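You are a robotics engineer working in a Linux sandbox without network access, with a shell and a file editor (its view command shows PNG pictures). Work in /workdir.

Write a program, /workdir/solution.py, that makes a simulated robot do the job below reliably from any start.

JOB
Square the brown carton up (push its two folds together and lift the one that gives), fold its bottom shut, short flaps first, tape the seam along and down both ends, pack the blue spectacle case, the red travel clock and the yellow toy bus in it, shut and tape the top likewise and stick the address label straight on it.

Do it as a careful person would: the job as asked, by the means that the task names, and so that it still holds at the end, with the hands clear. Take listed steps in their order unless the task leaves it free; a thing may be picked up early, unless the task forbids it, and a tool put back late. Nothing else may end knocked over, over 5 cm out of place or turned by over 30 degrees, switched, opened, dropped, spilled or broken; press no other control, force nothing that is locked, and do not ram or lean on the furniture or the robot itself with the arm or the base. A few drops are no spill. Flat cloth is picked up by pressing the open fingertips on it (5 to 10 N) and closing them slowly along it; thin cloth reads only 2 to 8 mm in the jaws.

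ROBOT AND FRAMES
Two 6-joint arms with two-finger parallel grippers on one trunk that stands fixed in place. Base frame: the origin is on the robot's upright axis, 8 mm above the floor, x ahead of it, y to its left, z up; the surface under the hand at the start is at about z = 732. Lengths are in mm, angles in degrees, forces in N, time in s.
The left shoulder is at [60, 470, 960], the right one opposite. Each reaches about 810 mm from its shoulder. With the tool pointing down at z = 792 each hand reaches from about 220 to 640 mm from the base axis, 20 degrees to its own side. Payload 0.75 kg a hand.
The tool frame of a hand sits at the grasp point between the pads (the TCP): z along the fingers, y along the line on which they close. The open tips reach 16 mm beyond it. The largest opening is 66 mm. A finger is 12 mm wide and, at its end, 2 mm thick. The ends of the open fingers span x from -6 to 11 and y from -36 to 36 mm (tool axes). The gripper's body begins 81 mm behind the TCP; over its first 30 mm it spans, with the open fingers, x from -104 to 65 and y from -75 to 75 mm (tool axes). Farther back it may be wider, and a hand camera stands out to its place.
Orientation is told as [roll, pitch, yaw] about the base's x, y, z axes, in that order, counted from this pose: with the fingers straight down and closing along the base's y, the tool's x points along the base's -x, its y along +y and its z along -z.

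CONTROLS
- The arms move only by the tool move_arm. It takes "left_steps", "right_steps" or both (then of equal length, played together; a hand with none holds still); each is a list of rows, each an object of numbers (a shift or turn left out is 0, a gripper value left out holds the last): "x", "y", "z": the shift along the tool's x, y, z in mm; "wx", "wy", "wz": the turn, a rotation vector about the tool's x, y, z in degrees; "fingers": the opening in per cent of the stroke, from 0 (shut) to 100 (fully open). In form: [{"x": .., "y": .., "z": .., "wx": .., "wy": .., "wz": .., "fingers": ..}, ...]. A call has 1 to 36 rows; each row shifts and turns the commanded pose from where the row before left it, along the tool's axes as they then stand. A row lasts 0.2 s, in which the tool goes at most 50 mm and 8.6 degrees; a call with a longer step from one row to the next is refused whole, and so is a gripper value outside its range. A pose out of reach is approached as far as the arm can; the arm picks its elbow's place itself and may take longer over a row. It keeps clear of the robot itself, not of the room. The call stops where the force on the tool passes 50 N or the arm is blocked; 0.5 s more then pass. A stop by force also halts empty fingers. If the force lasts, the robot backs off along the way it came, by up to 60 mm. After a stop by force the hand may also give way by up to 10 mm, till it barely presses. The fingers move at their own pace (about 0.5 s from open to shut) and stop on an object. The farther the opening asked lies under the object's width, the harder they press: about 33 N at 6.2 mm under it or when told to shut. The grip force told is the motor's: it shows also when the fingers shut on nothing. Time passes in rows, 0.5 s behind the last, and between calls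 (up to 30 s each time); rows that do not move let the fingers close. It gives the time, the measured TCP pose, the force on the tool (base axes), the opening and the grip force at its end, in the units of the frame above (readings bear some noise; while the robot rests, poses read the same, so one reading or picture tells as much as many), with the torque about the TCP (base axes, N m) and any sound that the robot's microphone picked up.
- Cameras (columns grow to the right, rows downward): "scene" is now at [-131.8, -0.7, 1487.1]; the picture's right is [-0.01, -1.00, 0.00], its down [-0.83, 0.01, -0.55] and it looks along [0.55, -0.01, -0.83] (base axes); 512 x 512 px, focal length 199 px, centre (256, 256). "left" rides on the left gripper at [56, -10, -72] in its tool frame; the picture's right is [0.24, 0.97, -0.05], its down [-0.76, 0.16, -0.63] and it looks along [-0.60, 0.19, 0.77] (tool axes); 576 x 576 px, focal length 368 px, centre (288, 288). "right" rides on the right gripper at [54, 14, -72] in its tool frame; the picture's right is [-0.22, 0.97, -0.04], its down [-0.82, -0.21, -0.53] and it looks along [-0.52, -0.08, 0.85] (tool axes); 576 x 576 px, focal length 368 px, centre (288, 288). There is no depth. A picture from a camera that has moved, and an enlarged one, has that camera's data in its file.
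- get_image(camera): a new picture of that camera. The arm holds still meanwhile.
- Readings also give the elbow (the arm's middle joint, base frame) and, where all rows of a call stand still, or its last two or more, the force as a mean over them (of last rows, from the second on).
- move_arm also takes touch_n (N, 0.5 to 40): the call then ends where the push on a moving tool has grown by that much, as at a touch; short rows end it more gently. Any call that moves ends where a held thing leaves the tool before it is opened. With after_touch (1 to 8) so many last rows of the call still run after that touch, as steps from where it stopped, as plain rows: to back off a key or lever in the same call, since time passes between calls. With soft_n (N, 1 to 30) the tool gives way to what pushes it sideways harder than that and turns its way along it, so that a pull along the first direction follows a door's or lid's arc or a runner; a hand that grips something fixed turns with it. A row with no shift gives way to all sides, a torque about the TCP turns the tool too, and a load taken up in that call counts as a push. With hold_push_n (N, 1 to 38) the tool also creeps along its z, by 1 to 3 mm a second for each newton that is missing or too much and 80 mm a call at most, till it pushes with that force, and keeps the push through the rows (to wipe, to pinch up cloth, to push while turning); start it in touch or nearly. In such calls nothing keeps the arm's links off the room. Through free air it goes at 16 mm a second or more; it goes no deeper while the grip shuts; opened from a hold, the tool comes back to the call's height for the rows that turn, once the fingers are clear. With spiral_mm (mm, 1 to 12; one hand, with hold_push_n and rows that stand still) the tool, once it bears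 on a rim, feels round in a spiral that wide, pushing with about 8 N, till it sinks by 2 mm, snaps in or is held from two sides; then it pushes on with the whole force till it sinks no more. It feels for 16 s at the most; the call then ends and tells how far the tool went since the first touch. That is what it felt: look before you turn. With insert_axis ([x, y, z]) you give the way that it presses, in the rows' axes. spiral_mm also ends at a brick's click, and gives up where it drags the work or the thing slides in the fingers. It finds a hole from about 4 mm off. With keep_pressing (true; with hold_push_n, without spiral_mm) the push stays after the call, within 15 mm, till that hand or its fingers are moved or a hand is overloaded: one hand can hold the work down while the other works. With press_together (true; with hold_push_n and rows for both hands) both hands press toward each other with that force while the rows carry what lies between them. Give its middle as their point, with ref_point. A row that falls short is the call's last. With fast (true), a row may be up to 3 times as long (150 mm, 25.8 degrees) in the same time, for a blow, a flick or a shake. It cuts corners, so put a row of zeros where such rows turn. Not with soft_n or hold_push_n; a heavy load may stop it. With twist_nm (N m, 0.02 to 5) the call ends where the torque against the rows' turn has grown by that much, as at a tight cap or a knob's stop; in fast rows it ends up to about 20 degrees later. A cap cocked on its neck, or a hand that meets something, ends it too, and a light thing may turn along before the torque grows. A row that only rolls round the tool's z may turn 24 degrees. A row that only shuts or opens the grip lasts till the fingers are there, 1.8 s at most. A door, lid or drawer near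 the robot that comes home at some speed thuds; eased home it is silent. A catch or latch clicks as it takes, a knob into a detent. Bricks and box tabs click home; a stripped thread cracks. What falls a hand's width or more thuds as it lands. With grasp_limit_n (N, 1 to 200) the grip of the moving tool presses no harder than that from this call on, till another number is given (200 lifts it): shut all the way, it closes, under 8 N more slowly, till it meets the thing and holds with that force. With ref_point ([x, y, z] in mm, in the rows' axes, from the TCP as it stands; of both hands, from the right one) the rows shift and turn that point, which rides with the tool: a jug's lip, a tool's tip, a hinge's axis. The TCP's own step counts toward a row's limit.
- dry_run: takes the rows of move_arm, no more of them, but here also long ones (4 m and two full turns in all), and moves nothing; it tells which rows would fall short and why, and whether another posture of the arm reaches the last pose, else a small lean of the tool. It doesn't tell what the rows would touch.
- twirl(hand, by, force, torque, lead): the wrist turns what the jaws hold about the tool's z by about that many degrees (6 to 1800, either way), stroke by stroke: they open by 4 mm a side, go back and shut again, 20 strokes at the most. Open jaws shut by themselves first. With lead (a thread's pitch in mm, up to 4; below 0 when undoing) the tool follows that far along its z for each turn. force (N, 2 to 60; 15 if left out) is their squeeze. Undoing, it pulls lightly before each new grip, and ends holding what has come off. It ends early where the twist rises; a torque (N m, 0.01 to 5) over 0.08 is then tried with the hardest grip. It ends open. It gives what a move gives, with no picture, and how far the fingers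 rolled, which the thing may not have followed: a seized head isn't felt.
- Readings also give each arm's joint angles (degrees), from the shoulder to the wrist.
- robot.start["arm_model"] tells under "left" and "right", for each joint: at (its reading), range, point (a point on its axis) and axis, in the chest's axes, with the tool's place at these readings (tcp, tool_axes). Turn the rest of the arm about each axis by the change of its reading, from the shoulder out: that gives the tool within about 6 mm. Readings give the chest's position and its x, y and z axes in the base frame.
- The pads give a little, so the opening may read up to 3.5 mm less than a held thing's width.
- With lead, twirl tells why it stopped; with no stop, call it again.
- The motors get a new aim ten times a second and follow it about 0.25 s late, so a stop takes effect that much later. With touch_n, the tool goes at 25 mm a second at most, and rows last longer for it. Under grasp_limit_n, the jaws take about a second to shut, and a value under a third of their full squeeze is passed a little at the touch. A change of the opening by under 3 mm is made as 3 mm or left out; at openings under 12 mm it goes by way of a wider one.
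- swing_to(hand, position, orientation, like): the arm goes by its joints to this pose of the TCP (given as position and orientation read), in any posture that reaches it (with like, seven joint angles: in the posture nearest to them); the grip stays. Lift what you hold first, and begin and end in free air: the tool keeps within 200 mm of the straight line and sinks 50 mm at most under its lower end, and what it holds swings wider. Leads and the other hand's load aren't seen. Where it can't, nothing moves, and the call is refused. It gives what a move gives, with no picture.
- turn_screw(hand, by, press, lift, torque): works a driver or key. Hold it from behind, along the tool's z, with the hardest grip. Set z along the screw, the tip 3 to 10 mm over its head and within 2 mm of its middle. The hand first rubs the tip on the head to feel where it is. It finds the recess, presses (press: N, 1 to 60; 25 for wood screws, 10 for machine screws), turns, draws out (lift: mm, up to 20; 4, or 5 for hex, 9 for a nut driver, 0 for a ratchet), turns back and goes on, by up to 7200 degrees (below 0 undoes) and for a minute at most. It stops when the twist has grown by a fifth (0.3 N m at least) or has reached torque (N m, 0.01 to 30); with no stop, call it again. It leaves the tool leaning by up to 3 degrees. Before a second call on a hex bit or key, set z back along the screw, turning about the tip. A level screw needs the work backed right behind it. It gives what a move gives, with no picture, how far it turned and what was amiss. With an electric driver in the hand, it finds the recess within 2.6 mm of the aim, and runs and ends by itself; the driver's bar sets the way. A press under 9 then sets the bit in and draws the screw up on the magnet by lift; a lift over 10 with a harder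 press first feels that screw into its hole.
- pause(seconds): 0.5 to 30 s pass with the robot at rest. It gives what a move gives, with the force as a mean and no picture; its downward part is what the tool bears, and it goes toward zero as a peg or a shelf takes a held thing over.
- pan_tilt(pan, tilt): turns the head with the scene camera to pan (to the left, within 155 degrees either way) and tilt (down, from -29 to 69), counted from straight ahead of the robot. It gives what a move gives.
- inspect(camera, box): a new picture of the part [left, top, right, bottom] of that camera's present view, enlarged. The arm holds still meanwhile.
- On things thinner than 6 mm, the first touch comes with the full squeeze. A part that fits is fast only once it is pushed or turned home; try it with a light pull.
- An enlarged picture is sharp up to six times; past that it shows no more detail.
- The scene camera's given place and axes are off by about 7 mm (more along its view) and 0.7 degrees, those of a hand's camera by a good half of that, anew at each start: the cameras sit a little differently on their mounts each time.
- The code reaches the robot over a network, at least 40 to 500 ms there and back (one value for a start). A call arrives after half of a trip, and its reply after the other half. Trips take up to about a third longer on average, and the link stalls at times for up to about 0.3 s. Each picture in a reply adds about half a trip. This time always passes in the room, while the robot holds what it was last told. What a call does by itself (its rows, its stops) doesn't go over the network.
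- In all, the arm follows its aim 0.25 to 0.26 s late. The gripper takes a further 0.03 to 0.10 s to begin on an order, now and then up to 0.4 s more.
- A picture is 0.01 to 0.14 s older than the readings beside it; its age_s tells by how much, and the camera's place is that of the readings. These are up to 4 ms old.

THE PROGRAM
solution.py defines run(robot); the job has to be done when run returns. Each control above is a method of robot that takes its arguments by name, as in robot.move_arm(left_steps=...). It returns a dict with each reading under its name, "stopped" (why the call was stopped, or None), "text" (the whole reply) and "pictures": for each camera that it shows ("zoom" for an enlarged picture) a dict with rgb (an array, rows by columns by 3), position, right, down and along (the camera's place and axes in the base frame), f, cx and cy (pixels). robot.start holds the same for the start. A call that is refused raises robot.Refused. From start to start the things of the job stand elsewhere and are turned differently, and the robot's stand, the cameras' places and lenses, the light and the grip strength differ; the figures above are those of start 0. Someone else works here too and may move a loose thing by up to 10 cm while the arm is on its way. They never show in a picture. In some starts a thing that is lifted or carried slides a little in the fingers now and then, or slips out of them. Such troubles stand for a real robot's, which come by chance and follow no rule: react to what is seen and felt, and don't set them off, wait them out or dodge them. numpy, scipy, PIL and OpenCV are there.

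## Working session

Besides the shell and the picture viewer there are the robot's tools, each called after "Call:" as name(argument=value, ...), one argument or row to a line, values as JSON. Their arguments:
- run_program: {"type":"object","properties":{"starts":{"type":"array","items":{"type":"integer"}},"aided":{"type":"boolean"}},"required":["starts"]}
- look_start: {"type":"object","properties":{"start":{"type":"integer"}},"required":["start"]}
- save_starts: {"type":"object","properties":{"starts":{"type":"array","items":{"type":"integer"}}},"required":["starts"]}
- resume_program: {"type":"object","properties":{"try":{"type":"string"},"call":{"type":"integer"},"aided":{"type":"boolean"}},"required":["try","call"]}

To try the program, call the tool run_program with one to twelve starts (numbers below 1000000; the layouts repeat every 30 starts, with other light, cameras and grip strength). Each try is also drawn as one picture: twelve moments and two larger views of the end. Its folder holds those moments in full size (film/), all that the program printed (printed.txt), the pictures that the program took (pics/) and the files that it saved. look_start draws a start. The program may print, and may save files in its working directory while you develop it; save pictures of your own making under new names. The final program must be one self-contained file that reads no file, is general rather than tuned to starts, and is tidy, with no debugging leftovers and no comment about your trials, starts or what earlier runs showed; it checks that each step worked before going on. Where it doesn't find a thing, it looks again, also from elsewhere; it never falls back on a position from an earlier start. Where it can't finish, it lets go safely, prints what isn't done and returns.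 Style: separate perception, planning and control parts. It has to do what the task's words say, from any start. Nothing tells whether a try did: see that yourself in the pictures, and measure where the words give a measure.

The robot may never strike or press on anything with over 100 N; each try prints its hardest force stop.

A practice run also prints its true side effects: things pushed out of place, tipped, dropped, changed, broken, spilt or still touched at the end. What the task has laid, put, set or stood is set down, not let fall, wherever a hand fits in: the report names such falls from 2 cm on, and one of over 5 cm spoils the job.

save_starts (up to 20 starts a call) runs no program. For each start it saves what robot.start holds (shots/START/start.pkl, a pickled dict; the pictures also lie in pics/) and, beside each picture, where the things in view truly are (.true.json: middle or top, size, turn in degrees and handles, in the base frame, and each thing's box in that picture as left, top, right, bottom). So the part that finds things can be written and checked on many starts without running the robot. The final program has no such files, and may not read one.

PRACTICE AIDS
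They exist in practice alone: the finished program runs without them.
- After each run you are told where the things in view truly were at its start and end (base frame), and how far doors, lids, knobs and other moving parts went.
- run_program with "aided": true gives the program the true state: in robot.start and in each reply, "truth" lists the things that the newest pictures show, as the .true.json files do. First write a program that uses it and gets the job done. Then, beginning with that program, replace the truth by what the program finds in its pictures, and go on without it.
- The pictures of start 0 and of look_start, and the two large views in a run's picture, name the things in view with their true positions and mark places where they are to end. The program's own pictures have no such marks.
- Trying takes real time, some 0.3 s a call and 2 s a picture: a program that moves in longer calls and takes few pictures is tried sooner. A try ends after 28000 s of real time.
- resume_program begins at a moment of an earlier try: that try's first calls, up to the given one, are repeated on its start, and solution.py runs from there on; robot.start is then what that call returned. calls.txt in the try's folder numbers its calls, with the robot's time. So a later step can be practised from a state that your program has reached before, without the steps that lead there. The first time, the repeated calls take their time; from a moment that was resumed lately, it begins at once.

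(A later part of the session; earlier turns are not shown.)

```bash
cd /workdir/dev; python3 upd.py; cat > t1.py <<'E'
from cp import *
for r in ('056_start7','056_start14','056_start17'):
    j=load_job(r,'get_ready'); sc=j.scene
    o=plan_opening(sc.carton,sc.boxes()); print(r,o,sc.table,f1(j.rig.calibration._tip_heights(j.rig.calibration.errors)),f1(j.rig.calibration.errors))
    for g in FOLD_GRIPS['left']+[FoldGrip('left',20,180),FoldGrip('left',24,0)]:
        K=Kinematics('left'); q=K.inverse(g.pose(sc.carton)); print(g,f0(q),round(K.margin(q)), Room('left',sc.boxes()).gaps(q).min().round())
E
python3 t1.py; python3 mont.py 2 600 ../runs/056_start7/film/08_116s.png ../runs/056_start7/film/09_131s.png
```

```text
real [7, 14, 16, 17, 23, 29]
056_start7 Choice(option={'left': FoldGrip(side='left', lean=28, roll=0), 'right': FoldGrip(side='right', lean=15, roll=180)}, slack=1.0) 739.4352203214627 [738.7, 739.6, 739.3, 740.0] [6.3, -7.1, -13.2, -0.1, -0.5, 0.8, -0.7, -0.0, 0.2, 0.5, 0.2, 1.5, 1.7, 0.3, -0.3, -3.2, -2.4, 0.4]
FoldGrip(side='left', lean=28, roll=0) [47, 54, 66, 25, 39, -51] 31 36.0
FoldGrip(side='left', lean=32, roll=0) [46, 53, 70, 33, 34, -59] 26 33.0
FoldGrip(side='left', lean=36, roll=0) [46, 52, 74, 43, 31, -69] 23 30.0
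FoldGrip(side='left', lean=20, roll=180) [49, 57, 58, 15, 48, 139] 26 35.0
FoldGrip(side='left', lean=24, roll=0) [48, 56, 61, 19, 44, -45] 28 40.0
056_start14 Choice(option={'left': FoldGrip(side='left', lean=28, roll=0), 'right': FoldGrip(side='right', lean=20, roll=180)}, slack=np.float64(0.6496322294376354)) 733.7652746972142 [733.6, 733.9, 733.5, 734.2] [1.0, 3.7, -2.7, 0.3, -0.0, 0.1, 1.7, 0.2, 0.6, -1.9, -3.7, 0.3, -0.0, 0.3, 0.0, -1.5, 1.2, 0.4]
FoldGrip(side='left', lean=28, roll=0) [51, 39, 100, 39, 20, -61] 12 8.0
FoldGrip(side='left', lean=32, roll=0) [50, 39, 102, 57, 17, -80] 9 6.0
FoldGrip(side='left', lean=36, roll=0) [49, 39, 105, 78, 17, -102] 9 2.0
FoldGrip(side='left', lean=20, roll=180) [52, 41, 94, 18, 28, 139] 20 10.0
FoldGrip(side='left', lean=24, roll=0) [52, 40, 96, 26, 24, -48] 16 12.0
056_start17 Choice(option=None, slack=0.0) 752.0361663159463 [752.1, 752.0, 750.9, 756.4] [-13.0, 9.2, -9.0, 0.1, -0.7, -0.4, 0.4, -0.1, -0.4, -0.3, -0.1, -0.6, -0.9, -0.9, 0.5, 1.6, 0.8, -1.2]
FoldGrip(side='left', lean=28, roll=0) [44, 48, 77, 34, 44, -77] 36 -1.0
FoldGrip(side='left', lean=32, roll=0) [43, 48, 79, 41, 42, -84] 34 -1.0
FoldGrip(side='left', lean=36, roll=0) [42, 47, 81, 49, 41, -92] 33 -4.0
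FoldGrip(side='left', lean=20, roll=180) [46, 49, 72, 21, 48, 114] 40 -3.0
FoldGrip(side='left', lean=24, roll=0) [46, 49, 74, 27, 46, -70] 38 -1.0
```

View /workdir/tmp/m.png

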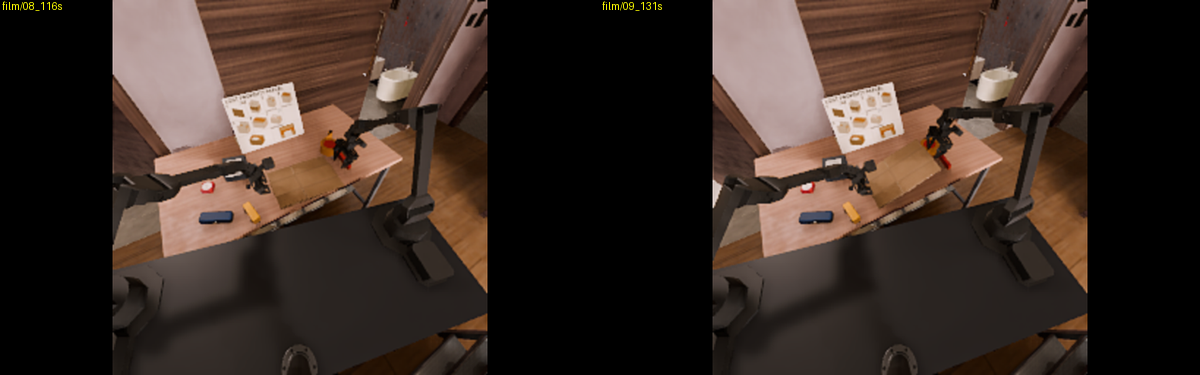

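```bash
cd /workdir; cat dev/sub.py
cd dev; python3 - <<'E'
from sub import *
sub('j','[0, 0, 0, 26, 50] + [WIDEST] * 5','[0] * 5 + [26, 50] + [WIDEST] * 5')
E
cd ..; python3 build.py tape_bottom: '052*' fold_long_flaps
```

```text
def sub(f,a,b,n=1):
    import glob
    f=glob.glob('/workdir/src/'+f+'*')[0]; s=open(f).read(); assert s.count(a)>=1 and (n==0 or s.count(a)==n),(f,s.count(a),a); open(f,'w').write(s.replace(a,b))
def between(f,a,b,new):
    import glob
    f=glob.glob('/workdir/src/'+f+'*')[0]; s=open(f).read(); i=s.index(a); j=s.index(b,i+1) if b else len(s); open(f,'w').write(s[:i]+new+s[j:])
/workdir/runs/052_start29 ['#114']
```

Call:
resume_program(
  try="052_start29",
  call=114,
  aided=true,
)

```text
start 29: the program ran to its end; ended at 566 s after 103 calls; force stops 0; side effects: wj gun is still touched; picture: runs/057_start29/film.png
truly, at the start (base frame, mm): brown carton middle [493.0, -97.0, 750.0], turned -91.0 degrees; blue spectacle case middle [300.0, 330.0, 767.0], turned -109.0 degrees; brown carton inside top [448.0, -97.0, 821.0], turned -91.0 degrees; red travel clock middle [663.0, 160.0, 760.0], turned -93.0 degrees; yellow toy bus middle [334.0, 182.0, 767.0], turned -160.0 degrees; address label middle [498.0, 134.0, 823.0], turned -90.0 degrees; brown carton front bottom flap middle [407.0, -96.0, 750.0], turned to 0.0 degrees (shut 90.0, open 0.0); brown carton left bottom flap middle [411.0, -61.0, 756.0], turned to 0.0 degrees (shut 90.0, open 0.0); brown carton back bottom flap middle [405.0, -236.0, 758.0], turned to 0.0 degrees (shut 90.0, open 0.0); label feeder middle [523.0, 134.0, 785.0], turned -90.0 degrees; brown carton left wall middle [493.0, -62.0, 756.0], turned to 2.0 degrees (shut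 90.0, open 0.0); brown carton back wall middle [491.0, -237.0, 758.0], turned to 178.0 degrees (shut 90.0, open 0.0); brown carton left top flap middle [576.0, -63.0, 756.0], turned to 0.0 degrees (shut 90.0, open 0.0); brown carton front top flap middle [579.0, -98.0, 750.0], turned to 0.0 degrees (shut 90.0, open 0.0); brown carton back top flap middle [578.0, -238.0, 758.0], turned to 0.0 degrees (shut 90.0, open 0.0); red tape gun middle [515.0, -452.0, 777.0], turned 31.0 degrees
truly, at the end (base frame, mm): brown carton middle [356.0, -170.0, 869.0], turned -32.0 degrees; blue spectacle case middle [300.0, 330.0, 767.0], turned -109.0 degrees; brown carton inside top [394.0, -109.0, 914.0], turned -32.0 degrees; red travel clock middle [663.0, 160.0, 760.0], turned -93.0 degrees; yellow toy bus middle [334.0, 182.0, 767.0], turned -160.0 degrees; address label middle [498.0, 134.0, 823.0], turned -90.0 degrees; red tape gun middle [584.0, -223.0, 1067.0], turned 134.0 degrees; brown carton right bottom flap middle [456.0, -146.0, 916.0], turned to 90.0 degrees (shut 90.0, open 0.0); brown carton right wall middle [486.0, -166.0, 869.0], turned to 88.8 degrees (shut 90.0, open 0.0); brown carton back bottom flap middle [415.0, -79.0, 920.0], turned to 90.3 degrees (shut 90.0, open 0.0); brown carton front bottom flap middle [375.0, -140.0, 920.0], turned to 90.2 degrees (shut 90.0, open 0.0); brown carton back wall middle [434.0, -49.0, 869.0], turned to 91.2 degrees (shut 90.0, open 0.0); brown carton left bottom flap middle [334.0, -73.0, 916.0], turned to 90.0 degrees (shut 90.0, open 0.0); parcel leaflet middle [817.0, -116.0, 881.0], turned -85.0 degrees; brown carton back top flap middle [434.0, -49.0, 783.0], turned to -0.6 degrees (shut 90.0, open 0.0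); brown carton left wall middle [304.0, -53.0, 869.0], turned to 88.8 degrees (shut 90.0, open 0.0)
truly, parts that move: brown carton front bottom flap turns from 90 (shut) to 0 (open) degrees: 0 at the start, 0 to 90.3 on the way, 90.2 at the end; brown carton left bottom flap turns from 90 (shut) to 0 (open) degrees: 0 at the start, 0 to 90 on the way, 90 at the end; brown carton back bottom flap turns from 90 (shut) to 0 (open) degrees: 0 at the start, 0 to 90.3 on the way, 90.3 at the end; brown carton left wall turns from 90 (shut) to 0 (open) degrees: 2 at the start, 2 to 88.9 on the way, 88.8 at the end; brown carton back wall turns from 90 (shut) to 0 (open) degrees: 178 at the start, 91.1 to 178 on the way, 91.2 at the end; brown carton left top flap turns from 90 (shut) to 0 (open) degrees: 0 at the start, 0 to 0 on the way, -0 at the end; brown carton front top flap turns from 90 (shut) to 0 (open) degrees: 0 at the start, 0 to 1.4 on the way, 1 at the end; brown carton back top flap turns from 90 (shut) to 0 (open) degrees: 0 at the start, -1.3 to 0.3 on the way, -0.6 at the end
Once more, since the tape gun has turned in the jaws.
Once more, since the tape has gaps.
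Once more, since a thing is not where it was.
Once more, since a thing is not where it was.
Once more, since a thing is not where it was.
Once more, since a thing is not where it was.
Once more, since a thing is not where it was.
Once more, since a thing is not where it was.
FAILED tape_bottom #217 Trouble('a thing is not where it was')
```

```bash
cd /workdir; bash dev/l.sh '057*' | head -120
```

```text
## 057_start29
#115 t=283 view look_for<<lambda> fbf=47 [348,-168,869] -36 90
#117 t=290 view look_for<<lambda> bbf=47 bw=92 fbf=47 rbf=88 [348,-168,869] -36 90
#118 take_gun R [495,-483,764] sf[2,-1,1] F[-1,0,2] w54
#119 grasp R [495,-483,764] sf[1,-1,1] F[-1,1,2] w22
#120 take_gun R [498,-482,866] sf[-2,-1,-1] F[0,-1,-6] w22
#123 t=307 view look_at_gun<<lambda> bbf=47 bw=92 fbf=47 lbf=88 rbf=88 rw=88 [348,-168,869] -36 90
gun [4,2.2,2,-0.8,2.4,-0.5] 1.03 (0.46285168722745706,681.9876069926016)
#125 t=314 view bbf=47 bw=92 fbf=47 lbf=88 lw=88 rbf=88 [348,-168,869] -36 90
  carton q=0.28 len=2508 [351,-168,867] yaw -36.3 corner 87 [45,89,47,91]
#127 hold_down L [356,-87,924] sf[4,1,-3] F[-1,1,13] w64
#128 tape_seam R [545,-201,1036] sf[0,-2,1] F[4,1,-3] w22
#129 !! move_arm  ['heard: rip']
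#129 roll_along R [540,-197,1063] sf[0,-4,0] F[5,-2,-7] w22
#130 !! move_arm  ['heard: rip']
#130 roll_along R [540,-197,1085] sf[1,-3,0] F[6,-3,-6] w22
#131 !! move_arm  ['heard: rip,rip']
#131 roll_along R [480,-158,1108] sf[-1,3,5] F[2,0,4] w22
#132 !! move_arm  ['heard: rip']
#132 roll_along R [441,-128,1109] sf[-1,1,5] F[2,1,4] w22
#133 tape_seam L [358,-89,954] sf[3,4,-2] F[1,0,-2] w66
#134 !! move_arm  ['heard: snap']
#136 hold_down L [409,-57,921] sf[1,-3,0] F[-1,2,17] w0
#138 roll_along R [367,-75,1098] sf[2,1,17] F[2,0,-2] w22
#139 roll_along R [367,-76,1097] sf[2,2,18] F[1,1,2] w22
#140 roll_along R [291,-20,1092] sf[3,1,15] F[0,-2,-2] w22
#141 roll_along R [292,-23,1090] sf[2,4,17] F[0,-2,2] w22
#142 roll_along R [235,29,1032] sf[-3,-2,-13] F[-4,4,5] w22
#143 roll_along R [242,27,1030] sf[-10,0,-11] F[-4,4,6] w22
#144 tape_seam R [272,0,1168] sf[-1,-2,-2] F[0,2,-5] w22
#145 tape_seam L [413,-59,954] sf[-3,-1,-2] F[0,0,-2] w0
#148 t=400 view look_at_gun<<lambda> bbf=90 bw=91 fbf=90 lbf=90 lw=89 rbf=90 rw=89 [356,-170,869] -32 90
gun [-2,0.3,-4.4,0.3,-23.5,-1.8] 1.06 (0.4741918280227167,791.4940062130531)
#151 set_down R [494,-487,773] sf[-1,-1,2] F[1,0,-3] w22
#152 set_down R [494,-487,768] sf[-2,-1,3] F[-1,0,-3] w22
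#153 set_down R [495,-487,764] sf[-2,-1,1] F[0,0,-2] w22
#154 set_down R [497,-487,763] sf[-4,-1,-3] F[-3,0,7] w22
#155 release R [497,-487,763] sf[-5,-1,-3] F[-1,-1,14] w22
#156 release R [496,-488,763] sf[-3,-1,-3] F[0,0,0] w54
#157 withdraw R [492,-487,829] sf[1,-2,2] F[0,0,-2] w54
PRINT Once more,since the tape gun has turned in the jaws.
#159 t=427 view look_for<<lambda>  [356,-170,869] -32 90
#161 t=434 view look_for<<lambda> bbf=90 bw=91 fbf=90 lbf=90 rbf=90 rw=89 [356,-170,869] -32 90
#162 take_gun R [498,-480,762] sf[2,-3,3] F[-1,0,1] w54
#163 grasp R [499,-480,762] sf[1,-2,3] F[-2,0,1] w22
#164 take_gun R [503,-480,866] sf[-4,-3,0] F[0,0,-7] w22
#166 t=450 view look_at_gun<<lambda> bbf=90 bw=91 fbf=90 lbf=90 rbf=90 rw=89 [356,-170,869] -32 90
gun [3.4,0.2,0,0,4,1.3] 0.96 (0.3531714285934206,698.0085251586004)
#167 t=450 view bbf=90 bw=91 fbf=90 lbf=90 rbf=90 rw=89 [356,-170,869] -32 90
  carton q=0.25 len=1273 [355,-169,867] yaw -32 corner 86.3 [90,90,90,90]
#168 t=450 view colours_in<seam_is_taped bbf=90 bw=91 fbf=90 lbf=90 rbf=90 rw=89 [356,-170,869] -32 90
tape [0,1,1,2,3,4,2,2,4,4,2,1,1,4,4,3,3,4,5,54,108,112,114,112,115,115,124,119,122,125,124,128,135]
PRINT Once more,since the tape has gaps.
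#170 t=454 view look_at_gun<<lambda> bbf=90 bw=91 fbf=90 lbf=90 lw=89 rbf=90 rw=89 [356,-170,869] -32 90
gun [1,0.4,0,0,0,0.2] 0.99 (0.38644935921555784,698.6457111323431)
#172 t=461 view bbf=90 bw=91 fbf=90 lbf=90 lw=89 rbf=90 rw=89 [356,-170,869] -32 90
#173 t=461 view bbf=90 bw=91 fbf=90 lbf=90 lw=89 rbf=90 [356,-170,869] -32 90
  carton q=0.12 len=911 NONE
#175 t=468 view bbf=90 bw=91 fbf=90 lbf=90 lw=89 rbf=90 rw=89 [356,-170,869] -32 90
  carton q=0.25 len=1273 [355,-169,867] yaw -32 corner 86.3 [90,90,90,90]
PRINT Once more,since a thing is not where it was.
#177 t=470 view look_at_gun<<lambda> bbf=90 bw=91 fbf=90 lbf=90 lw=89 rbf=90 rw=89 [356,-170,869] -32 90
gun [-1.6,1,0.4,-0.3,0.3,-1.1] 1 (0.4039404324905632,699.1984330208672)
#179 t=476 view bbf=90 bw=91 fbf=90 lbf=90 lw=89 rbf=90 rw=89 [356,-170,869] -32 90
#180 t=476 view bbf=90 bw=91 fbf=90 lbf=90 lw=89 rbf=90 [356,-170,869] -32 90
  carton q=0.12 len=906 NONE
#182 t=484 view bbf=90 bw=91 fbf=90 lbf=90 lw=89 rbf=90 rw=89 [356,-170,869] -32 90
  carton q=0.25 len=1273 [355,-169,867] yaw -32 corner 86.3 [90,90,90,90]
PRINT Once more,since a thing is not where it was.
#184 t=486 view look_at_gun<<lambda> bbf=90 bw=91 fbf=90 lbf=90 lw=89 rbf=90 rw=89 [356,-170,869] -32 90
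gun [1,0.3,0,0,0,0] 1 (0.39440362791295824,698.6617610841969)
#186 t=493 view bbf=90 bw=91 fbf=90 lbf=90 lw=89 rbf=90 [356,-170,869] -32 90
#187 t=493 view bbf=90 bw=91 fbf=90 lbf=90 lw=89 rbf=90 [356,-170,869] -32 90
  carton q=0.12 len=908 NONE
#189 t=500 view bbf=90 bw=91 fbf=90 lbf=90 lw=89 rbf=90 rw=89 [356,-170,869] -32 90
  carton q=0.25 len=1273 [355,-169,867] yaw -32 corner 86.3 [90,90,90,90]
PRINT Once more,since a thing is not where it was.
#191 t=503 view look_at_gun<<lambda> bbf=90 bw=91 fbf=90 lbf=90 lw=89 rbf=90 rw=89 [356,-170,869] -32 90
gun [0,0.4,0,-0.3,0,-0.3] 1 (0.39566378067017055,700.270903675034)
#193 t=509 view bbf=90 bw=91 fbf=90 lbf=90 lw=89 rbf=90 rw=89 [356,-170,869] -32 90
#194 t=509 view bbf=90 bw=91 fbf=90 lbf=90 lw=89 rbf=90 [356,-170,869] -32 90
  carton q=0.11 len=1053 NONE
#196 t=516 view bbf=90 bw=91 fbf=90 lbf=90 lw=89 rbf=90 rw=89 [356,-170,869] -32 90
  carton q=0.25 len=1273 [355,-169,867] yaw -32 corner 86.3 [90,90,90,90]
PRINT Once more,since a thing is not where it was.
#198 t=519 view look_at_gun<<lambda> bbf=90 bw=91 fbf=90 lbf=90 lw=89 rbf=90 rw=89 [356,-170,869] -32 90
gun [0,-0.4,0,0.3,0,0] 0.99 (0.38812098077644164,704.7478437166361)
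#200 t=525 view bbf=90 bw=91 fbf=90 lbf=90 lw=89 rbf=90 [356,-170,869] -32 90
#201 t=525 view bbf=90 bw=91 fbf=90 lbf=90 lw=89 rbf=90 [356,-170,869] -32 90
  carton q=0.11 len=1043 NONE
#203 t=532 view bbf=90 bw=91 fbf=90 lbf=90 lw=89 rbf=90 rw=89 [356,-170,869] -32 90
  carton q=0.24 len=1273 [355,-169,867] yaw -32 corner 86.3 [90,90,90,90]
PRINT Once more,since a thing is not where it was.
#205 t=535 view look_at_gun<<lambda> bbf=90 bw=91 fbf=90 lbf=90 lw=89 rbf=90 rw=89 [356,-170,869] -32 90
gun [-1,0.8,0,0,0,-0.8] 0.99 (0.40573656333050384,677.2195606848046)
#207 t=541 view bbf=90 bw=91 fbf=90 lbf=90 lw=89 rbf=90 rw=89 [356,-170,869] -32 90
#208 t=541 view bbf=90 bw=91 fbf=90 lbf=90 lw=89 rbf=90 [356,-170,869] -32 90
  carton q=0.16 len=782 NONE
#210 t=549 view bbf=90 bw=91 fbf=90 lbf=90 lw=89 rbf=90 rw=89 [356,-170,869] -32 90
  carton q=0.25 len=1273 [355,-169,867] yaw -32 corner 86.3 [90,90,90,90]
PRINT Once more,since a thing is not where it was.
#212 t=551 view look_at_gun<<lambda> bbf=90 bw=91 fbf=90 lbf=90 lw=89 rbf=90 rw=89 [356,-170,869] -32 90
gun [-0.4,1.2,0.4,0,0,-0.5] 0.99 (0.40758690206951004,681.1030819772926)
#214 t=557 view bbf=90 bw=91 fbf=90 lbf=90 lw=89 rbf=90 rw=89 [356,-170,869] -32 90
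#215 t=557 view bbf=90 bw=91 fbf=90 lbf=90 lw=89 rbf=90 [356,-170,869] -32 90
  carton q=0.11 len=1053 NONE
#217 t=565 view bbf=90 bw=91 fbf=90 lbf=90 lw=89 rbf=90 rw=89 [356,-170,869] -32 90
  carton q=0.25 len=1273 [355,-169,867] yaw -32 corner 86.3 [90,90,90,90]
  File "solution.py",line 2602,in run
  File "solution.py",line 2518,in tape_bottom
  File "solution.py",line 1857,in attempts
<run_path>.Trouble: a thing is not where it was

PRINT FAILED tape_bottom #217 Trouble('a thing is not where it was')
```

```bash
cd /workdir/dev; cat x1.py | head -60; python3 mont.py 2 512 ../runs/057_start29/p168*.png ../runs/057_start29/p172*.png
```

```text
def where(j):
    c=j.scene.carton; a=j.arms['right']; return f0(c.rim.local((a.pose@j.grasp.inverse()).at(ROLLER))), f0(a.force@c.rim.R)
def fine(j,stretches,force):
    c=j.scene.carton
    for s in stretches:
        for t in s:
            j.rig.heard.clear(); _move(j.rig,step=8,turn=3,right=t.goal(c,j.grasp,force)); log(f0(t),*where(j),j.rig.heard)
def see(j):
    a=j.arms['right']; g=j.scene.look_at_gun(a.pose@j.grasp.inverse())
    if g: log('  roller',f0(j.scene.carton.rim.local(g.at(ROLLER))))
def x_tape1(j):
    c=j.scene.carton; t=UP_AND_OVER[0][0]
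    j.rig.move(step=12,right=[t.goal(c,j.grasp,off=25),t.goal(c,j.grasp,off=5)])
    fine(j,UP_AND_OVER,6); see(j)
def x_tape2(j):
    c=j.scene.carton
    j.shift({'left':30*UP},step=10); log(j.hold_down(plan_side_hold))
    fine(j,ON_AND_DOWN,6); see(j)
    fine(j,[AWAY],0)
    j.shift({'left':30*UP},step=10); j.travel('right',BESIDE_RIGHT_END.goal(c,j.grasp).pose); j.park('left'); see(j); j.scene.look_at_carton(c)
```

View /workdir/tmp/m.png

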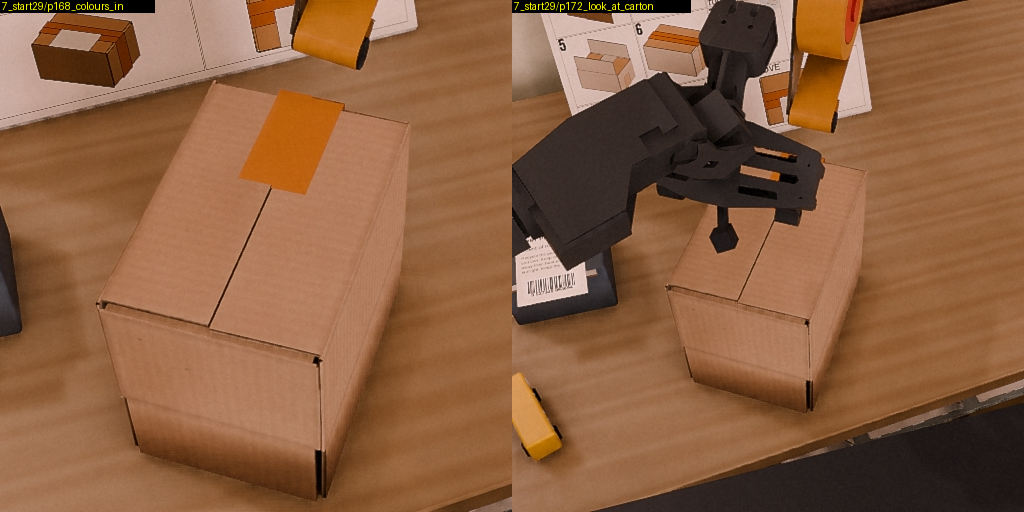

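```bash
cd /workdir/dev; cat > t1.py <<'E'
from cp import *
from fitshow import load_fit,overlay
j=load_job('052*','fold_long_flaps'); sc=j.scene; c=sc.carton
ab,dn=plan_side_hold(c,sc.boxes()).option; a0,d0=plan_seam_hold(c,sc.boxes()).option
K=Kinematics('right'); L=Kinematics('left')
for t in [s[-1] for s in UP_AND_OVER[2:]+ON_AND_DOWN]+AWAY:
    p=t.goal(c,gun_grasp()).pose; b=hand_boxes(p)+K.links(K.inverse(p))+gun_load(gun_grasp()).placed(p)
    print(t,[f0(Room('left',b,w).gaps(L.inverse(g.pose)).min()) for g,w in ((ab,66),(ab,0),(dn,0),(d0,66))])
import time
for n in (172,193,207):
    f=glob.glob(f'../runs/057*/p{n}*.png')[0]; p=load_pic(f); g,_,k=load_fit(glob.glob(f'../runs/057*/p{n+1}*.png')[0]); e=Edges(p,g.middle); t=time.time()
    m=match_carton(e,g,119,32,0,0); print(m.base.gap(g.base),e.quality(m.lines(p)),time.time()-t)
    g2=g._replace(flaps=vec(90,84.9,90,90)); m=match_carton(e,g2,119,32,0,0); print(' board',m.base.gap(g.base),e.quality(m.lines(p)))
E
python3 t1.py
```

```text
Track(x=60, z=3.5, normal=0, pitch=1) [47, 64, 63, 40]
Track(x=15, z=3.5, normal=0, pitch=0) [3, 25, 26, -1]
Track(x=-35, z=3.5, normal=0, pitch=-12) [-6, 15, 15, -22]
Track(x=-85, z=3.5, normal=0, pitch=-26) [4, 21, 21, -22]
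Track(x=-108.5, z=-54, normal=-90, pitch=-40) [27, 27, 24, -24]
Track(x=-124.5, z=-54, normal=-90, pitch=-40) [34, 34, 24, -24]
Track(x=-128.5, z=15, normal=-90, pitch=-36) [26, 26, 39, -27]
Track(x=-118.5, z=70, normal=-90, pitch=-20) [24, 24, 24, -22]
(0.5999999999999943, 0.19999999999999904) (0.1632744573583604, 847.2430443542934) 0.25263214111328125
 board (1.8000000000000114, 0.19999999999999904) (0.2046359049914573, 2578.2022855455234)
(0.0, 0.0) (0.16625384389690856, 839.5853501736939) 0.23926639556884766
 board (0.4000000000000057, 1.2) (0.20924449482304858, 2580.4287796806652)
(4.275511665286379, 0.49999999999999933) (0.167375086108867, 839.3956490280285) 0.26233553886413574
 board (0.72111025509282, 0.300000000000003) (0.2071546094541197, 2580.3087003041574)
```

```bash
cd /workdir/dev; ls ../runs/055*/p*carton*.png; cat > t1.py <<'E'
from cp import *
from fitshow import load_fit,overlay
old=Carton.lines
def board(self,picture,spacing=14): return old(self._replace(flaps=vec(90,84.9,90,90)),picture,spacing)
def comb(self,picture,spacing=14):
    tape = self.rim.at(box_corners((-END, -TAPE_WIDTH / 2, BOARD), (END, TAPE_WIDTH / 2, BOARD)))
    return Lines.joined([silhouettes(picture,[tape],spacing),board(self,picture,spacing)])
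ims=[]
for f in sorted(glob.glob('../runs/055*/p*carton*.png'))[-1:]+glob.glob('../runs/057*/p167*.png')+glob.glob('../runs/057*/p173*.png'):
    p=load_pic(f); g,_,k=load_fit(f); e=Edges(p,g.middle); g=g._replace(flaps=np.full(4,90.))
    for fn in (old,board,comb):
        Carton.lines=fn; m=match_carton(e,g,119,32,0,0); print(f[-30:],fn.__name__,f1(m.base.gap(g.base)),f1(m.base.p),e.quality(m.lines(p)))
    ims.append(overlay(p,e,m,1.2))
montage(ims[:2],2)
E
python3 t1.py
```

```text
../runs/055_start29/p162_look_at_carton.png
tart29/p162_look_at_carton.png lines [7.4, 0.0] [391.4, -107.4, 746.8] (0.30492819504639784, 1290.0361213277945)
tart29/p162_look_at_carton.png board [7.4, 0.7] [391.2, -107.6, 746.8] (0.11056691308911838, 3063.4898011897285)
tart29/p162_look_at_carton.png comb [7.0, 0.4] [391.4, -108.0, 746.8] (0.1498594256350939, 3529.3798296805635)
tart29/p167_look_at_carton.png lines [2.0, 4.3] [397.2, -110.4, 746.8] (0.24903644491559407, 1273.4790636177913)
tart29/p167_look_at_carton.png board [2.1, 4.7] [397.4, -110.4, 746.8] (0.19675561607042052, 3050.1257043107216)
tart29/p167_look_at_carton.png comb [2.0, 4.6] [397.2, -110.4, 746.8] (0.18986080392344934, 3507.3214545407136)
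tart29/p173_look_at_carton.png lines [0.4, 0.1] [397.6, -110.4, 746.8] (0.18809582025224933, 834.1605113011731)
tart29/p173_look_at_carton.png board [1.6, 0.7] [395.6, -110.4, 746.8] (0.21871588610235462, 2595.656382096592)
tart29/p173_look_at_carton.png comb [1.6, 0.7] [395.6, -110.4, 746.8] (0.19350541264756332, 2852.8923019284593)
```

View /workdir/tmp/m.png

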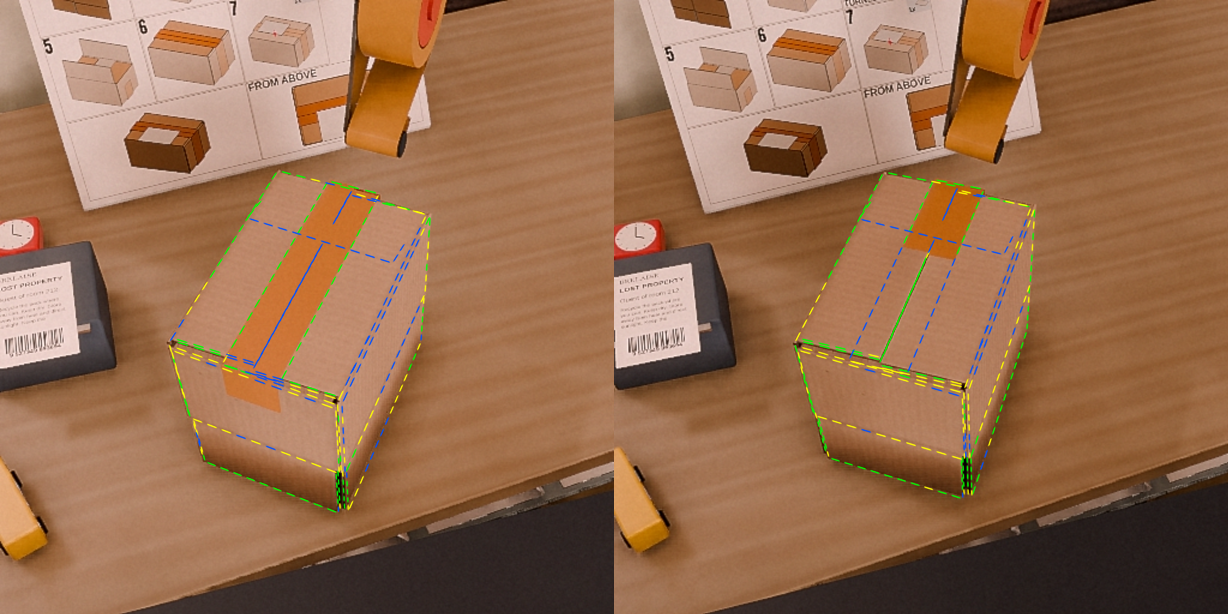

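```bash
cd /workdir/dev; python3 - <<'E'
from sub import *
sub('n','''    def gap_to_other(self, side, pose):
        arm = self.arms[side]
        return Room(side, self.arms[OTHER[side]].boxes(), load=arm.load).gaps(arm.inverse(pose)).min()
''','''    def gap_to_other(self, side, pose, width):
        arm = self.arms[side]
        room = Room(side, self.arms[OTHER[side]].boxes(), arm.width if width is None else width, arm.load)
        return room.gaps(arm.inverse(pose)).min()
''')
sub('n','if self.gap_to_other(side, pose) < 5:','if self.gap_to_other(side, pose, width) < 5 and not self.arms[OTHER[side]].push.any():')
sub('n','-self.gap_to_other(side, poses[side]))','-self.gap_to_other(side, poses[side], width))')
between('g','    def look_at_carton','    def _colours_in','''    def _paper(self, picture, near):
        """The mask of what shows of the leaflet, whose drawings of cartons are not to be taken for the real one."""
        scale, leaflet = picture.scale(near), picture.cover(self.things[LEAFLET].solids())
        return grown(grown(leaflet & (Colours(picture, near).pale > 0.7), 40 * scale), -46 * scale)

    def look_at_carton(self, guess, shear=10, bend=0):
        """Find the carton near a guess, else farther from it. Just where it is expected, less evidence will do."""
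        for reach, turn in ((119, 32), (252, 64)):
            picture = self.view(guess.middle, 160 + reach)
            edges = Edges(picture, guess.middle)
            edges.ignore(self._paper(picture, guess.middle))
            carton = match_carton(edges, guess, reach, turn, shear, bend)
            quality, length = edges.quality(carton.lines(picture))
            expected = np.all(np.less(carton.base.gap(guess.base), (12, 6)))
            if quality > (0.1 if expected else 0.2) and length > 450:
                self.carton = carton
                return carton
        return None

''')
between('i','class FoldGrip','def plan_opening','''class FoldGrip(namedtuple('FoldGrip', 'side lean roll rise', defaults=[0.0])):
    """The upper edges of the fingertips, set into one of the lying carton's two folds or a little higher."""

    def edge(self, tool):
        return tool.at((8.2 if self.roll else -1.7, 0, TIP[2]))

    def pose(self, carton, back=0.0, up=0.0):
        """The tool's pose at the fold, or back and up from it; never lower than with the fingertips on the table."""
        sign = SIDES[self.side]
        spot = carton.tube.at(-sign * (LENGTH * EX + WIDTH * carton.across) / 2) + carton.base.R @ (-sign * back, 0, up)
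        spot[2] = max(spot[2], carton.base.p[2] + 10 * sin(self.lean)) + self.rise
        axes = tool_axes(carton.base.yaw + 90 - 90 * sign, self.lean, self.roll)
        return Pose(spot - self.edge(Pose(np.zeros(3), axes)), axes)


FOLD_GRIPS = {'left': [FoldGrip('left', lean, 0) for lean in (27, 25, 30)],
              'right': [FoldGrip('right', 20, 180), FoldGrip('right', 28, 0), FoldGrip('right', 15, 180)]}
FOLD_WIDTHS = {'left': 14, 'right': 44}
BACKSTOP = FoldGrip('left', 40, 0, 6)
HALF_OPEN, PAST_SQUARE, OVERBENT = 60.0, 91.0, 135.0


''')
sub('i','''        room = Room(side, boxes)
        choice = best_of(options, lambda grip''','''        room = Room(side, boxes, FOLD_WIDTHS[side])
        choice = best_of(options, lambda grip''')
sub('i','''rooms, site = {side: Room(side, boxes) for side in SIDES}, sites''','''rooms, site = {side: Room(side, boxes, FOLD_WIDTHS[side]) for side in SIDES}, sites''')
sub('n','''    def travel_both(self, poses, width):
        for side in sorted(poses, key=lambda side: -self.gap_to_other(side, poses[side], width)):
            self.travel(side, poses[side], width)
''','''    def travel_both(self, goals):
        for side in sorted(goals, key=lambda side: -self.gap_to_other(side, *goals[side][:2])):
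            self.travel(side, *goals[side][:2])
''')
sub('n','self.travel_both({side: start.shifted(30 * UP) for side, (start, _) in plans.items()}, 0)','self.travel_both({side: Goal(start.shifted(30 * UP), 0) for side, (start, _) in plans.items()})')
sub('n','self.travel_both(poses, WIDEST)','self.travel_both({side: Goal(pose, WIDEST) for side, pose in poses.items()})')
sub('q','self.travel_both({side: way[0].pose for side, way in ways.items()}, 0)','self.travel_both({side: way[0] for side, way in ways.items()})')
sub('q','''        for side in SIDES:
            self.travel(side, *first.raised(40).goal(side, off=18)[:2])
''','''        self.travel_both({side: first.raised(40).goal(side, off=18) for side in SIDES})
''')
between('p','    def press_folds',None,'''    def press_folds(self, grips, carton, corners, force, down=0.0, step=10):
        """Lead the folds through some shapes of the carton while pushing them together."""
        goals = {side: [] for side in grips}
        for corner in corners:
            shape = carton._replace(corner=max(corner, carton.corner))
            push = force * shape.tube.R @ unit(LENGTH * EX + WIDTH * shape.across)
            pushes = {'left': push * (1, 1, 0) - 8 * UP * (grips.get('left') is not BACKSTOP), 'right': -push - down * UP}
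            for side, grip in grips.items():
                goals[side].append(Goal(grip.pose(shape), None, pushes[side]))
        if not self.rig.move(step=step, rest=1, **goals):
            raise Mishap('the hands were stopped at the folds')

    def take_folds(self, grips, carton):
        """Feel for the table beside both folds, and slide the carton up against the left fingertips."""
        poses = {side: grip.pose(carton, 6, -6) for side, grip in grips.items()}
        self.rig.move(step=6, rest=1, **{side: [pose, Goal(pose, None, -4 * UP)] for side, pose in poses.items()})
        edges = {side: grip.edge(self.arms[side].pose) for side, grip in grips.items()}
        rises = {side: max(edges[side][2] - grip.edge(poses[side])[2], -3) for side, grip in grips.items()}
        if max(rises.values()) > 5:
            raise Mishap('a finger came down on the carton')
        grips = {side: grip._replace(rise=rises[side]) for side, grip in grips.items()}
        slid = carton._replace(base=carton.base @ upright(carton.base.local(edges['left'])[0], 0, 0, 0))
        self.rig.move(step=3, right=[grips['right'].pose(carton, 6), grips['right'].pose(slid, -2)])
        self.press_folds(grips, slid, [FLAT], 6, step=4)
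        return grips, slid

    def open_folds(self, grips, carton):
        """Push the folds together and lift the right one, harder and harder till it gives."""
        def span():
            return norm(np.subtract(*(grip.edge(self.arms[side].pose) for side, grip in grips.items())))

        for force in range(14, 36, 5):
            self.press_folds(grips, carton, [15], force, step=6)
            self.press_folds(grips, carton, [42], 9)
            log('span', force, round(span(), 1))
            if self.arms['left'].shortfall[2] < -4:
                break
            if span() < LENGTH + WIDTH - 17:
                return
        self.press_folds(grips, carton, [FLAT], 5)
        self.rig.move(step=10, **{side: [grip.pose(carton, 5, 3), grip.pose(carton, 10, 60)]
                                  for side, grip in grips.items()})
        raise Mishap('the folds do not give')

    def overbend(self, grips, carton):
        """Carry the right fold on, far past square, since the creases spring back."""
        right = {'right': grips['right']}
        backed = {'left': BACKSTOP, **right}
        self.press_folds(backed, carton, [HALF_OPEN], 7)
        carton = plan_bending_place(self.scene, carton, grips['right'], self.scene.boxes()).option or carton
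        self.scene.carton = carton._replace(corner=80.0)
        self.press_folds(backed, carton, (HALF_OPEN, 75, PAST_SQUARE), 7, down=2)
        self.press_folds(backed, carton, [PAST_SQUARE], 5, down=14)
        self.rig.move(left=[BACKSTOP.pose(carton, *away) for away in ((5, 20), (20, 100), (110, 140))])
        self.press_folds(right, carton, (105, 120, OVERBENT), 4, down=12)
        self.rig.move(step=10, right=[grips['right'].pose(carton._replace(corner=corner), 0, up)
                                      for corner, up in ((125, 0), (110, 0), (95, 3), (85, 10), (85, 70))])

    @persistent
    def square_up(self):
        planned = self.make_room()
        grips = plan_opening(planned, self.scene.boxes()).option
        self.travel_both({side: Goal(grip.pose(planned, 12, 35), FOLD_WIDTHS[side]) for side, grip in grips.items()})
        carton = self.find_carton(planned, shear=0)
        self.check_unmoved(carton.base, planned.base)
        grips, carton = self.take_folds(grips, carton)
        self.open_folds(grips, carton)
        self.overbend(grips, carton)
        if self.find_lying_carton().corner < 70:
            raise Mishap('the carton does not stay square')


''')
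sub('p','''    def slide_flat_carton''','''    def find_lying_carton(self):
        """Find the carton, however far it is open."""
        carton = self.find_carton(self.scene.carton, shear=90)
        return self.find_carton(carton._replace(corner=FLAT), shear=0) if FLAT < carton.corner < 7 else carton

    def slide_flat_carton''')
sub('p','carton = self.find_carton(self.scene.carton, shear=0)\n            place','carton = self.find_lying_carton()\n            place')
sub('f','corner=self.corner + values[3], flaps','corner=max(self.corner + values[3], FLAT), flaps')
sub('f','''    for yaw, corner in grid(steps(turn, 4), steps(shear, 5)):
''','''    shears = [change for change in steps(shear, 5) if FLAT - 5 < guess.corner + change < 105]
    for yaw, corner in grid(steps(turn, 4), shears):
''')
E
cd ..; python3 build.py tape_bottom: '052*' fold_long_flaps; cd dev; OMP_NUM_THREADS=1 python3 sim.py square_up: 7,14
```

```text
/workdir/runs/052_start29 ['#114']
7 20s sim734 [420, -65, -46]   
14 7s sim725 [400, -85, -46]   HIT left bracket square_up>make_room>slide_flat_carton>drag; HIT left bracket square_up>make_room>slide_flat_carton>drag>shift
```

Call:
resume_program(
  try="052_start29",
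  call=114,
  aided=true,
)

```text
start 29: the program ran to its end; ended at 566 s after 107 calls; force stops 0; side effects: none; picture: runs/058_start29/film.png
truly, at the start (base frame, mm): brown carton middle [493.0, -97.0, 750.0], turned -91.0 degrees; blue spectacle case middle [300.0, 330.0, 767.0], turned -109.0 degrees; brown carton inside top [448.0, -97.0, 821.0], turned -91.0 degrees; red travel clock middle [663.0, 160.0, 760.0], turned -93.0 degrees; yellow toy bus middle [334.0, 182.0, 767.0], turned -160.0 degrees; address label middle [498.0, 134.0, 823.0], turned -90.0 degrees; brown carton front bottom flap middle [407.0, -96.0, 750.0], turned to 0.0 degrees (shut 90.0, open 0.0); brown carton left bottom flap middle [411.0, -61.0, 756.0], turned to 0.0 degrees (shut 90.0, open 0.0); brown carton back bottom flap middle [405.0, -236.0, 758.0], turned to 0.0 degrees (shut 90.0, open 0.0); label feeder middle [523.0, 134.0, 785.0], turned -90.0 degrees; brown carton left wall middle [493.0, -62.0, 756.0], turned to 2.0 degrees (shut 90.0, open 0.0); brown carton back wall middle [491.0, -237.0, 758.0], turned to 178.0 degrees (shut 90.0, open 0.0); brown carton left top flap middle [576.0, -63.0, 756.0], turned to 0.0 degrees (shut 90.0, open 0.0); brown carton front top flap middle [579.0, -98.0, 750.0], turned to 0.0 degrees (shut 90.0, open 0.0); brown carton back top flap middle [578.0, -238.0, 758.0], turned to 0.0 degrees (shut 90.0, open 0.0); red tape gun middle [515.0, -452.0, 777.0], turned 31.0 degrees
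truly, at the end (base frame, mm): brown carton middle [430.0, -42.0, 800.0], turned -50.0 degrees; blue spectacle case middle [406.0, -93.0, 775.0], turned 130.0 degrees; brown carton inside top [375.0, -89.0, 756.0], turned -50.0 degrees; red travel clock middle [663.0, 160.0, 760.0], turned -93.0 degrees; yellow toy bus middle [334.0, 182.0, 767.0], turned -160.0 degrees; address label middle [498.0, 134.0, 823.0], turned -90.0 degrees; brown carton left top flap middle [307.0, -9.0, 883.0], turned to -0.0 degrees (shut 90.0, open 0.0); brown carton left wall middle [307.0, -9.0, 800.0], turned to 88.2 degrees (shut 90.0, open 0.0); label feeder middle [523.0, 134.0, 785.0], turned -90.0 degrees; brown carton front top flap middle [445.0, -29.0, 881.0], turned to -33.9 degrees (shut 90.0, open 0.0); brown carton back bottom flap middle [350.0, -115.0, 750.0], turned to 90.2 degrees (shut 90.0, open 0.0); brown carton back wall middle [323.0, -138.0, 800.0], turned to 91.8 degrees (shut 90.0, open 0.0); brown carton back top flap middle [308.0, -151.0, 881.0], turned to -33.5 degrees (shut 90.0, open 0.0); brown carton right bottom flap middle [422.0, -145.0, 753.0], turned to 89.9 degrees (shut 90.0, open 0.0); brown carton right top flap middle [446.0, -172.0, 883.0], turned to -0.0 degrees (shut 90.0, open 0.0); brown carton right wall middle [445.0, -172.0, 800.0], turned to 88.2 degrees (shut 90.0, open 0.0)
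truly, parts that move: brown carton front bottom flap turns from 90 (shut) to 0 (open) degrees: 0 at the start, 0 to 90.2 on the way, 90.1 at the end; brown carton left bottom flap turns from 90 (shut) to 0 (open) degrees: 0 at the start, 0 to 90.1 on the way, 89.9 at the end; brown carton back bottom flap turns from 90 (shut) to 0 (open) degrees: 0 at the start, 0 to 90.4 on the way, 90.2 at the end; brown carton left wall turns from 90 (shut) to 0 (open) degrees: 2 at the start, 2 to 88.3 on the way, 88.2 at the end; brown carton back wall turns from 90 (shut) to 0 (open) degrees: 178 at the start, 91.7 to 178 on the way, 91.8 at the end; brown carton left top flap turns from 90 (shut) to 0 (open) degrees: 0 at the start, 0 to 0 on the way, -0 at the end; brown carton front top flap turns from 90 (shut) to 0 (open) degrees: 0 at the start, -69 to 1.8 on the way, -33.9 at the end; brown carton back top flap turns from 90 (shut) to 0 (open) degrees: 0 at the start, -68.6 to 1.2 on the way, -33.5 at the end
Once more, since a thing is not where it was.
Once more, since a thing is not where it was.
Once more, since a thing is not where it was.
FAILED pack #221 Trouble('the toy bus is out of reach')
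```

```bash
cd /workdir; bash dev/l.sh '058*' | sed -n '20,200p' | sed 's/ [a-z]*f=[-0-9]*//g; s/ [a-z]w=[0-9]*//g'
```

```text
#132 roll_along R [439,-129,1107] sf[0,2,5] F[2,0,4] w22
#133 tape_seam L [359,-89,953] sf[2,3,-2] F[1,0,-1] w66
#135 hold_down L [404,-59,921] sf[6,-2,0] F[-1,4,16] w0
#136 !! move_arm  ['heard: rip,rip']
#136 roll_along R [369,-78,1109] sf[0,2,5] F[2,1,3] w22
#137 !! move_arm  ['heard: rip,rip']
#137 roll_along R [294,-23,1102] sf[0,3,5] F[-1,-3,3] w22
#138 !! move_arm  ['heard: rip,rip,snap']
#138 roll_along R [232,25,1019] sf[0,0,-1] F[-2,3,-2] w22
#139 tape_seam R [270,1,1169] sf[1,-4,-4] F[-1,1,-5] w22
#140 tape_seam L [409,-63,953] sf[1,2,-2] F[2,-1,0] w0
#143 t=370 view look_at_gun<<lambda> [347,-165,869] -36 90
gun [0,0.8,0,-0.8,0,-2] 1.05 (0.4845187285193327,687.162098536408)
#144 t=370 view [347,-165,869] -36 90
  carton q=0.34 len=1287 [348,-165,867] yaw -36.1 corner 87 [90,90,90,90]
#145 t=370 view colours_in<seam_is_taped [347,-165,869] -36 90
tape [72,71,70,70,75,81,86,88,93,94,93,97,102,96,106,105,103,106,107,105,112,116,110,120,119,123,122,123,129,130,125,121,128]
#148 set_down R [494,-486,776] sf[2,-1,0] F[0,0,-3] w22
#149 set_down R [495,-486,771] sf[0,-1,-1] F[-1,0,-3] w22
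#150 set_down R [495,-486,767] sf[0,-1,-1] F[-1,0,-2] w22
#151 set_down R [497,-486,765] sf[-2,0,-5] F[-2,0,2] w22
#152 release R [498,-487,765] sf[-3,0,-4] F[0,-1,5] w22
#153 release R [497,-487,765] sf[-2,0,-4] F[0,0,0] w54
#154 withdraw R [493,-486,830] sf[3,-1,0] F[0,1,-1] w54
#156 t=401 view look_for<<lambda>  [347,-165,869] -36 90
== tape_bottom done #156 t=401
#157 t=401 view  [347,-165,869] -36 90
  carton q=0.34 len=1282 [348,-166,867] yaw -36.1 corner 87 [90,90,90,90]
site [380,-85,-46]
#161 t=420 view [347,-165,869] -36 90
  carton q=0.36 len=978 [347,-164,867] yaw -36.6 corner 87 [90,90,90,90]
#162 squeeze L [289,-33,855] sf[-1,0,0] F[0,-1,1] w66 R [498,-185,856] sf[1,-1,-1] F[-2,0,1] w0
#163 squeeze L [302,-44,854] sf[1,0,2] F[-1,3,1] w66 R [484,-175,856] sf[0,-1,-1] F[4,1,-2] w0
#164 squeeze L [303,-47,873] sf[-1,3,-3] F[-8,7,-2] w66 R [485,-176,871] sf[-1,0,0] F[11,-6,-2] w0
#166 squeeze L [302,-8,843] sf[0,3,-1] F[-6,5,1] w66 R [457,-166,843] sf[1,0,0] F[5,-7,0] w0
#167 squeeze L [302,-6,828] sf[0,1,0] F[-6,5,1] w66 R [456,-166,827] sf[2,0,1] F[4,-7,0] w0
#168 squeeze L [303,-6,822] sf[0,1,0] F[-5,6,1] w66 R [456,-166,823] sf[2,0,0] F[4,-7,1] w0
#169 squeeze L [303,-6,818] sf[-1,1,0] F[-6,8,1] w66 R [456,-166,818] sf[2,0,0] F[5,-6,0] w0
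#170 squeeze L [303,-6,813] sf[0,1,0] F[-6,8,2] w66 R [457,-165,815] sf[1,-1,-2] F[4,-6,3] w0
#171 squeeze L [302,-7,808] sf[0,3,0] F[-8,9,1] w66 R [459,-165,811] sf[-1,-1,-4] F[6,-7,3] w0
#172 squeeze L [302,-8,803] sf[0,3,-1] F[-9,10,2] w66 R [460,-165,808] sf[-2,-1,-5] F[6,-8,5] w0
#173 squeeze L [303,-8,808] sf[0,4,-2] F[0,-1,-1] w66 R [460,-166,808] sf[-2,0,-2] F[2,-1,-2] w0
#174 squeeze L [291,7,871] sf[-1,1,2] F[0,1,-2] w66 R [469,-177,873] sf[1,-1,0] F[2,1,-1] w0
#177 t=465 view  [427,-39,800] -48 90
  carton q=0.29 len=3377 [327,-139,801] yaw -48.2 corner 91.8 [-1,2,2,-1]
== turn_over done #177 t=465
#180 t=479 view [427,-39,800] -48 90
  carton q=0.30 len=2930 [327,-139,801] yaw -48.2 corner 91.8 [-1,2,2,-1]
#181 bend_flaps L [461,-18,869] sf[4,6,-1] F[0,-3,6] w0 R [291,-164,870] sf[2,-2,-2] F[1,2,6] w0
#182 bend_flaps L [432,-45,951] sf[-1,2,0] F[0,0,-2] w0 R [327,-135,953] sf[0,-1,-2] F[1,0,-1] w0
#185 t=500 view  [429,-40,800] -50 90
  carton q=0.33 len=3790 [325,-137,801] yaw -49.7 corner 91.5 [-35,1,-36,0]
== spread_flaps done #185 t=500
#186 t=500 view colours_in<is_packed  [429,-40,800] -50 90
packed [0,0,0]
#187 t=500 view look_for<<lambda>  [429,-40,800] -50 90
#189 t=508 view look_for<<lambda> [429,-40,800] -50 90
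#190 t=508 view look_for<<lambda> [429,-40,800] -50 90
PRINT Once more,since a thing is not where it was.
#191 t=508 view colours_in<is_packed [429,-40,800] -50 90
packed [0,0,0]
#192 t=508 view look_for<<lambda> [429,-40,800] -50 90
#193 t=508 view look_for<<lambda> [429,-40,800] -50 90
#195 t=514 view look_for<<lambda> [429,-40,800] -50 90
PRINT Once more,since a thing is not where it was.
#196 t=514 view colours_in<is_packed [429,-40,800] -50 90
packed [0,0,0]
#197 t=514 view look_for<<lambda> [429,-40,800] -50 90
#199 t=518 view look_for<<lambda> [429,-40,800] -50 90
#200 pick_up L [310,335,759] sf[-3,0,-1] F[0,0,0] w66
#201 grasp L [310,335,758] sf[-3,0,0] F[-1,0,1] w49
#202 pick_up L [310,335,807] sf[-3,0,1] F[-1,0,-3] w49
#204 t=531 view [429,-40,800] -50 90
  carton q=0.30 len=3174 [324,-137,801] yaw -49.9 corner 91.5 [-35,1,-36,0]
#205 pack_item L [409,-99,795] sf[3,1,2] F[0,0,0] w49
#206 set_down L [409,-100,785] sf[3,2,-3] F[-1,4,7] w49
#207 set_down L [411,-101,783] sf[2,3,-5] F[0,3,6] w49
#208 release L [411,-101,783] sf[1,3,-5] F[-1,1,6] w49
#209 release L [412,-102,783] sf[0,4,-6] F[1,-3,0] w60
#210 pack_item L [413,-99,955] sf[-1,1,2] F[-2,4,-1] w60
#212 t=552 view  [430,-42,800] -50 90
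  carton q=0.31 len=3784 [325,-139,801] yaw -49.9 corner 91.5 [-35,1,-36,0]
#213 t=552 view colours_in<is_packed  [430,-42,800] -50 90
packed [715,0,0]
#214 t=552 view colours_in<is_packed  [430,-42,800] -50 90
packed [715,0,0]
#215 t=552 view look_for<<lambda>  [430,-42,800] -50 90
#217 t=561 view look_for<<lambda> [430,-42,800] -50 90
#218 t=561 view look_for<<lambda> [430,-42,800] -50 90
PRINT Once more,since a thing is not where it was.
#219 t=561 view colours_in<is_packed [430,-42,800] -50 90
packed [711,0,0]
#220 t=561 view look_for<<lambda> [430,-42,800] -50 90
#221 t=561 view look_for<<lambda> [430,-42,800] -50 90
  File "solution.py",line 2635,in run
  File "solution.py",line 2503,in pack
  File "solution.py",line 1864,in attempts
  File "solution.py",line 2477,in pack_item
  File "solution.py",line 1864,in attempts
  File "solution.py",line 2048,in put_aside
  File "solution.py",line 2038,in pull_nearer
<run_path>.Trouble: the toy bus is out of reach

PRINT FAILED pack #221 Trouble('the toy bus is out of reach')
```

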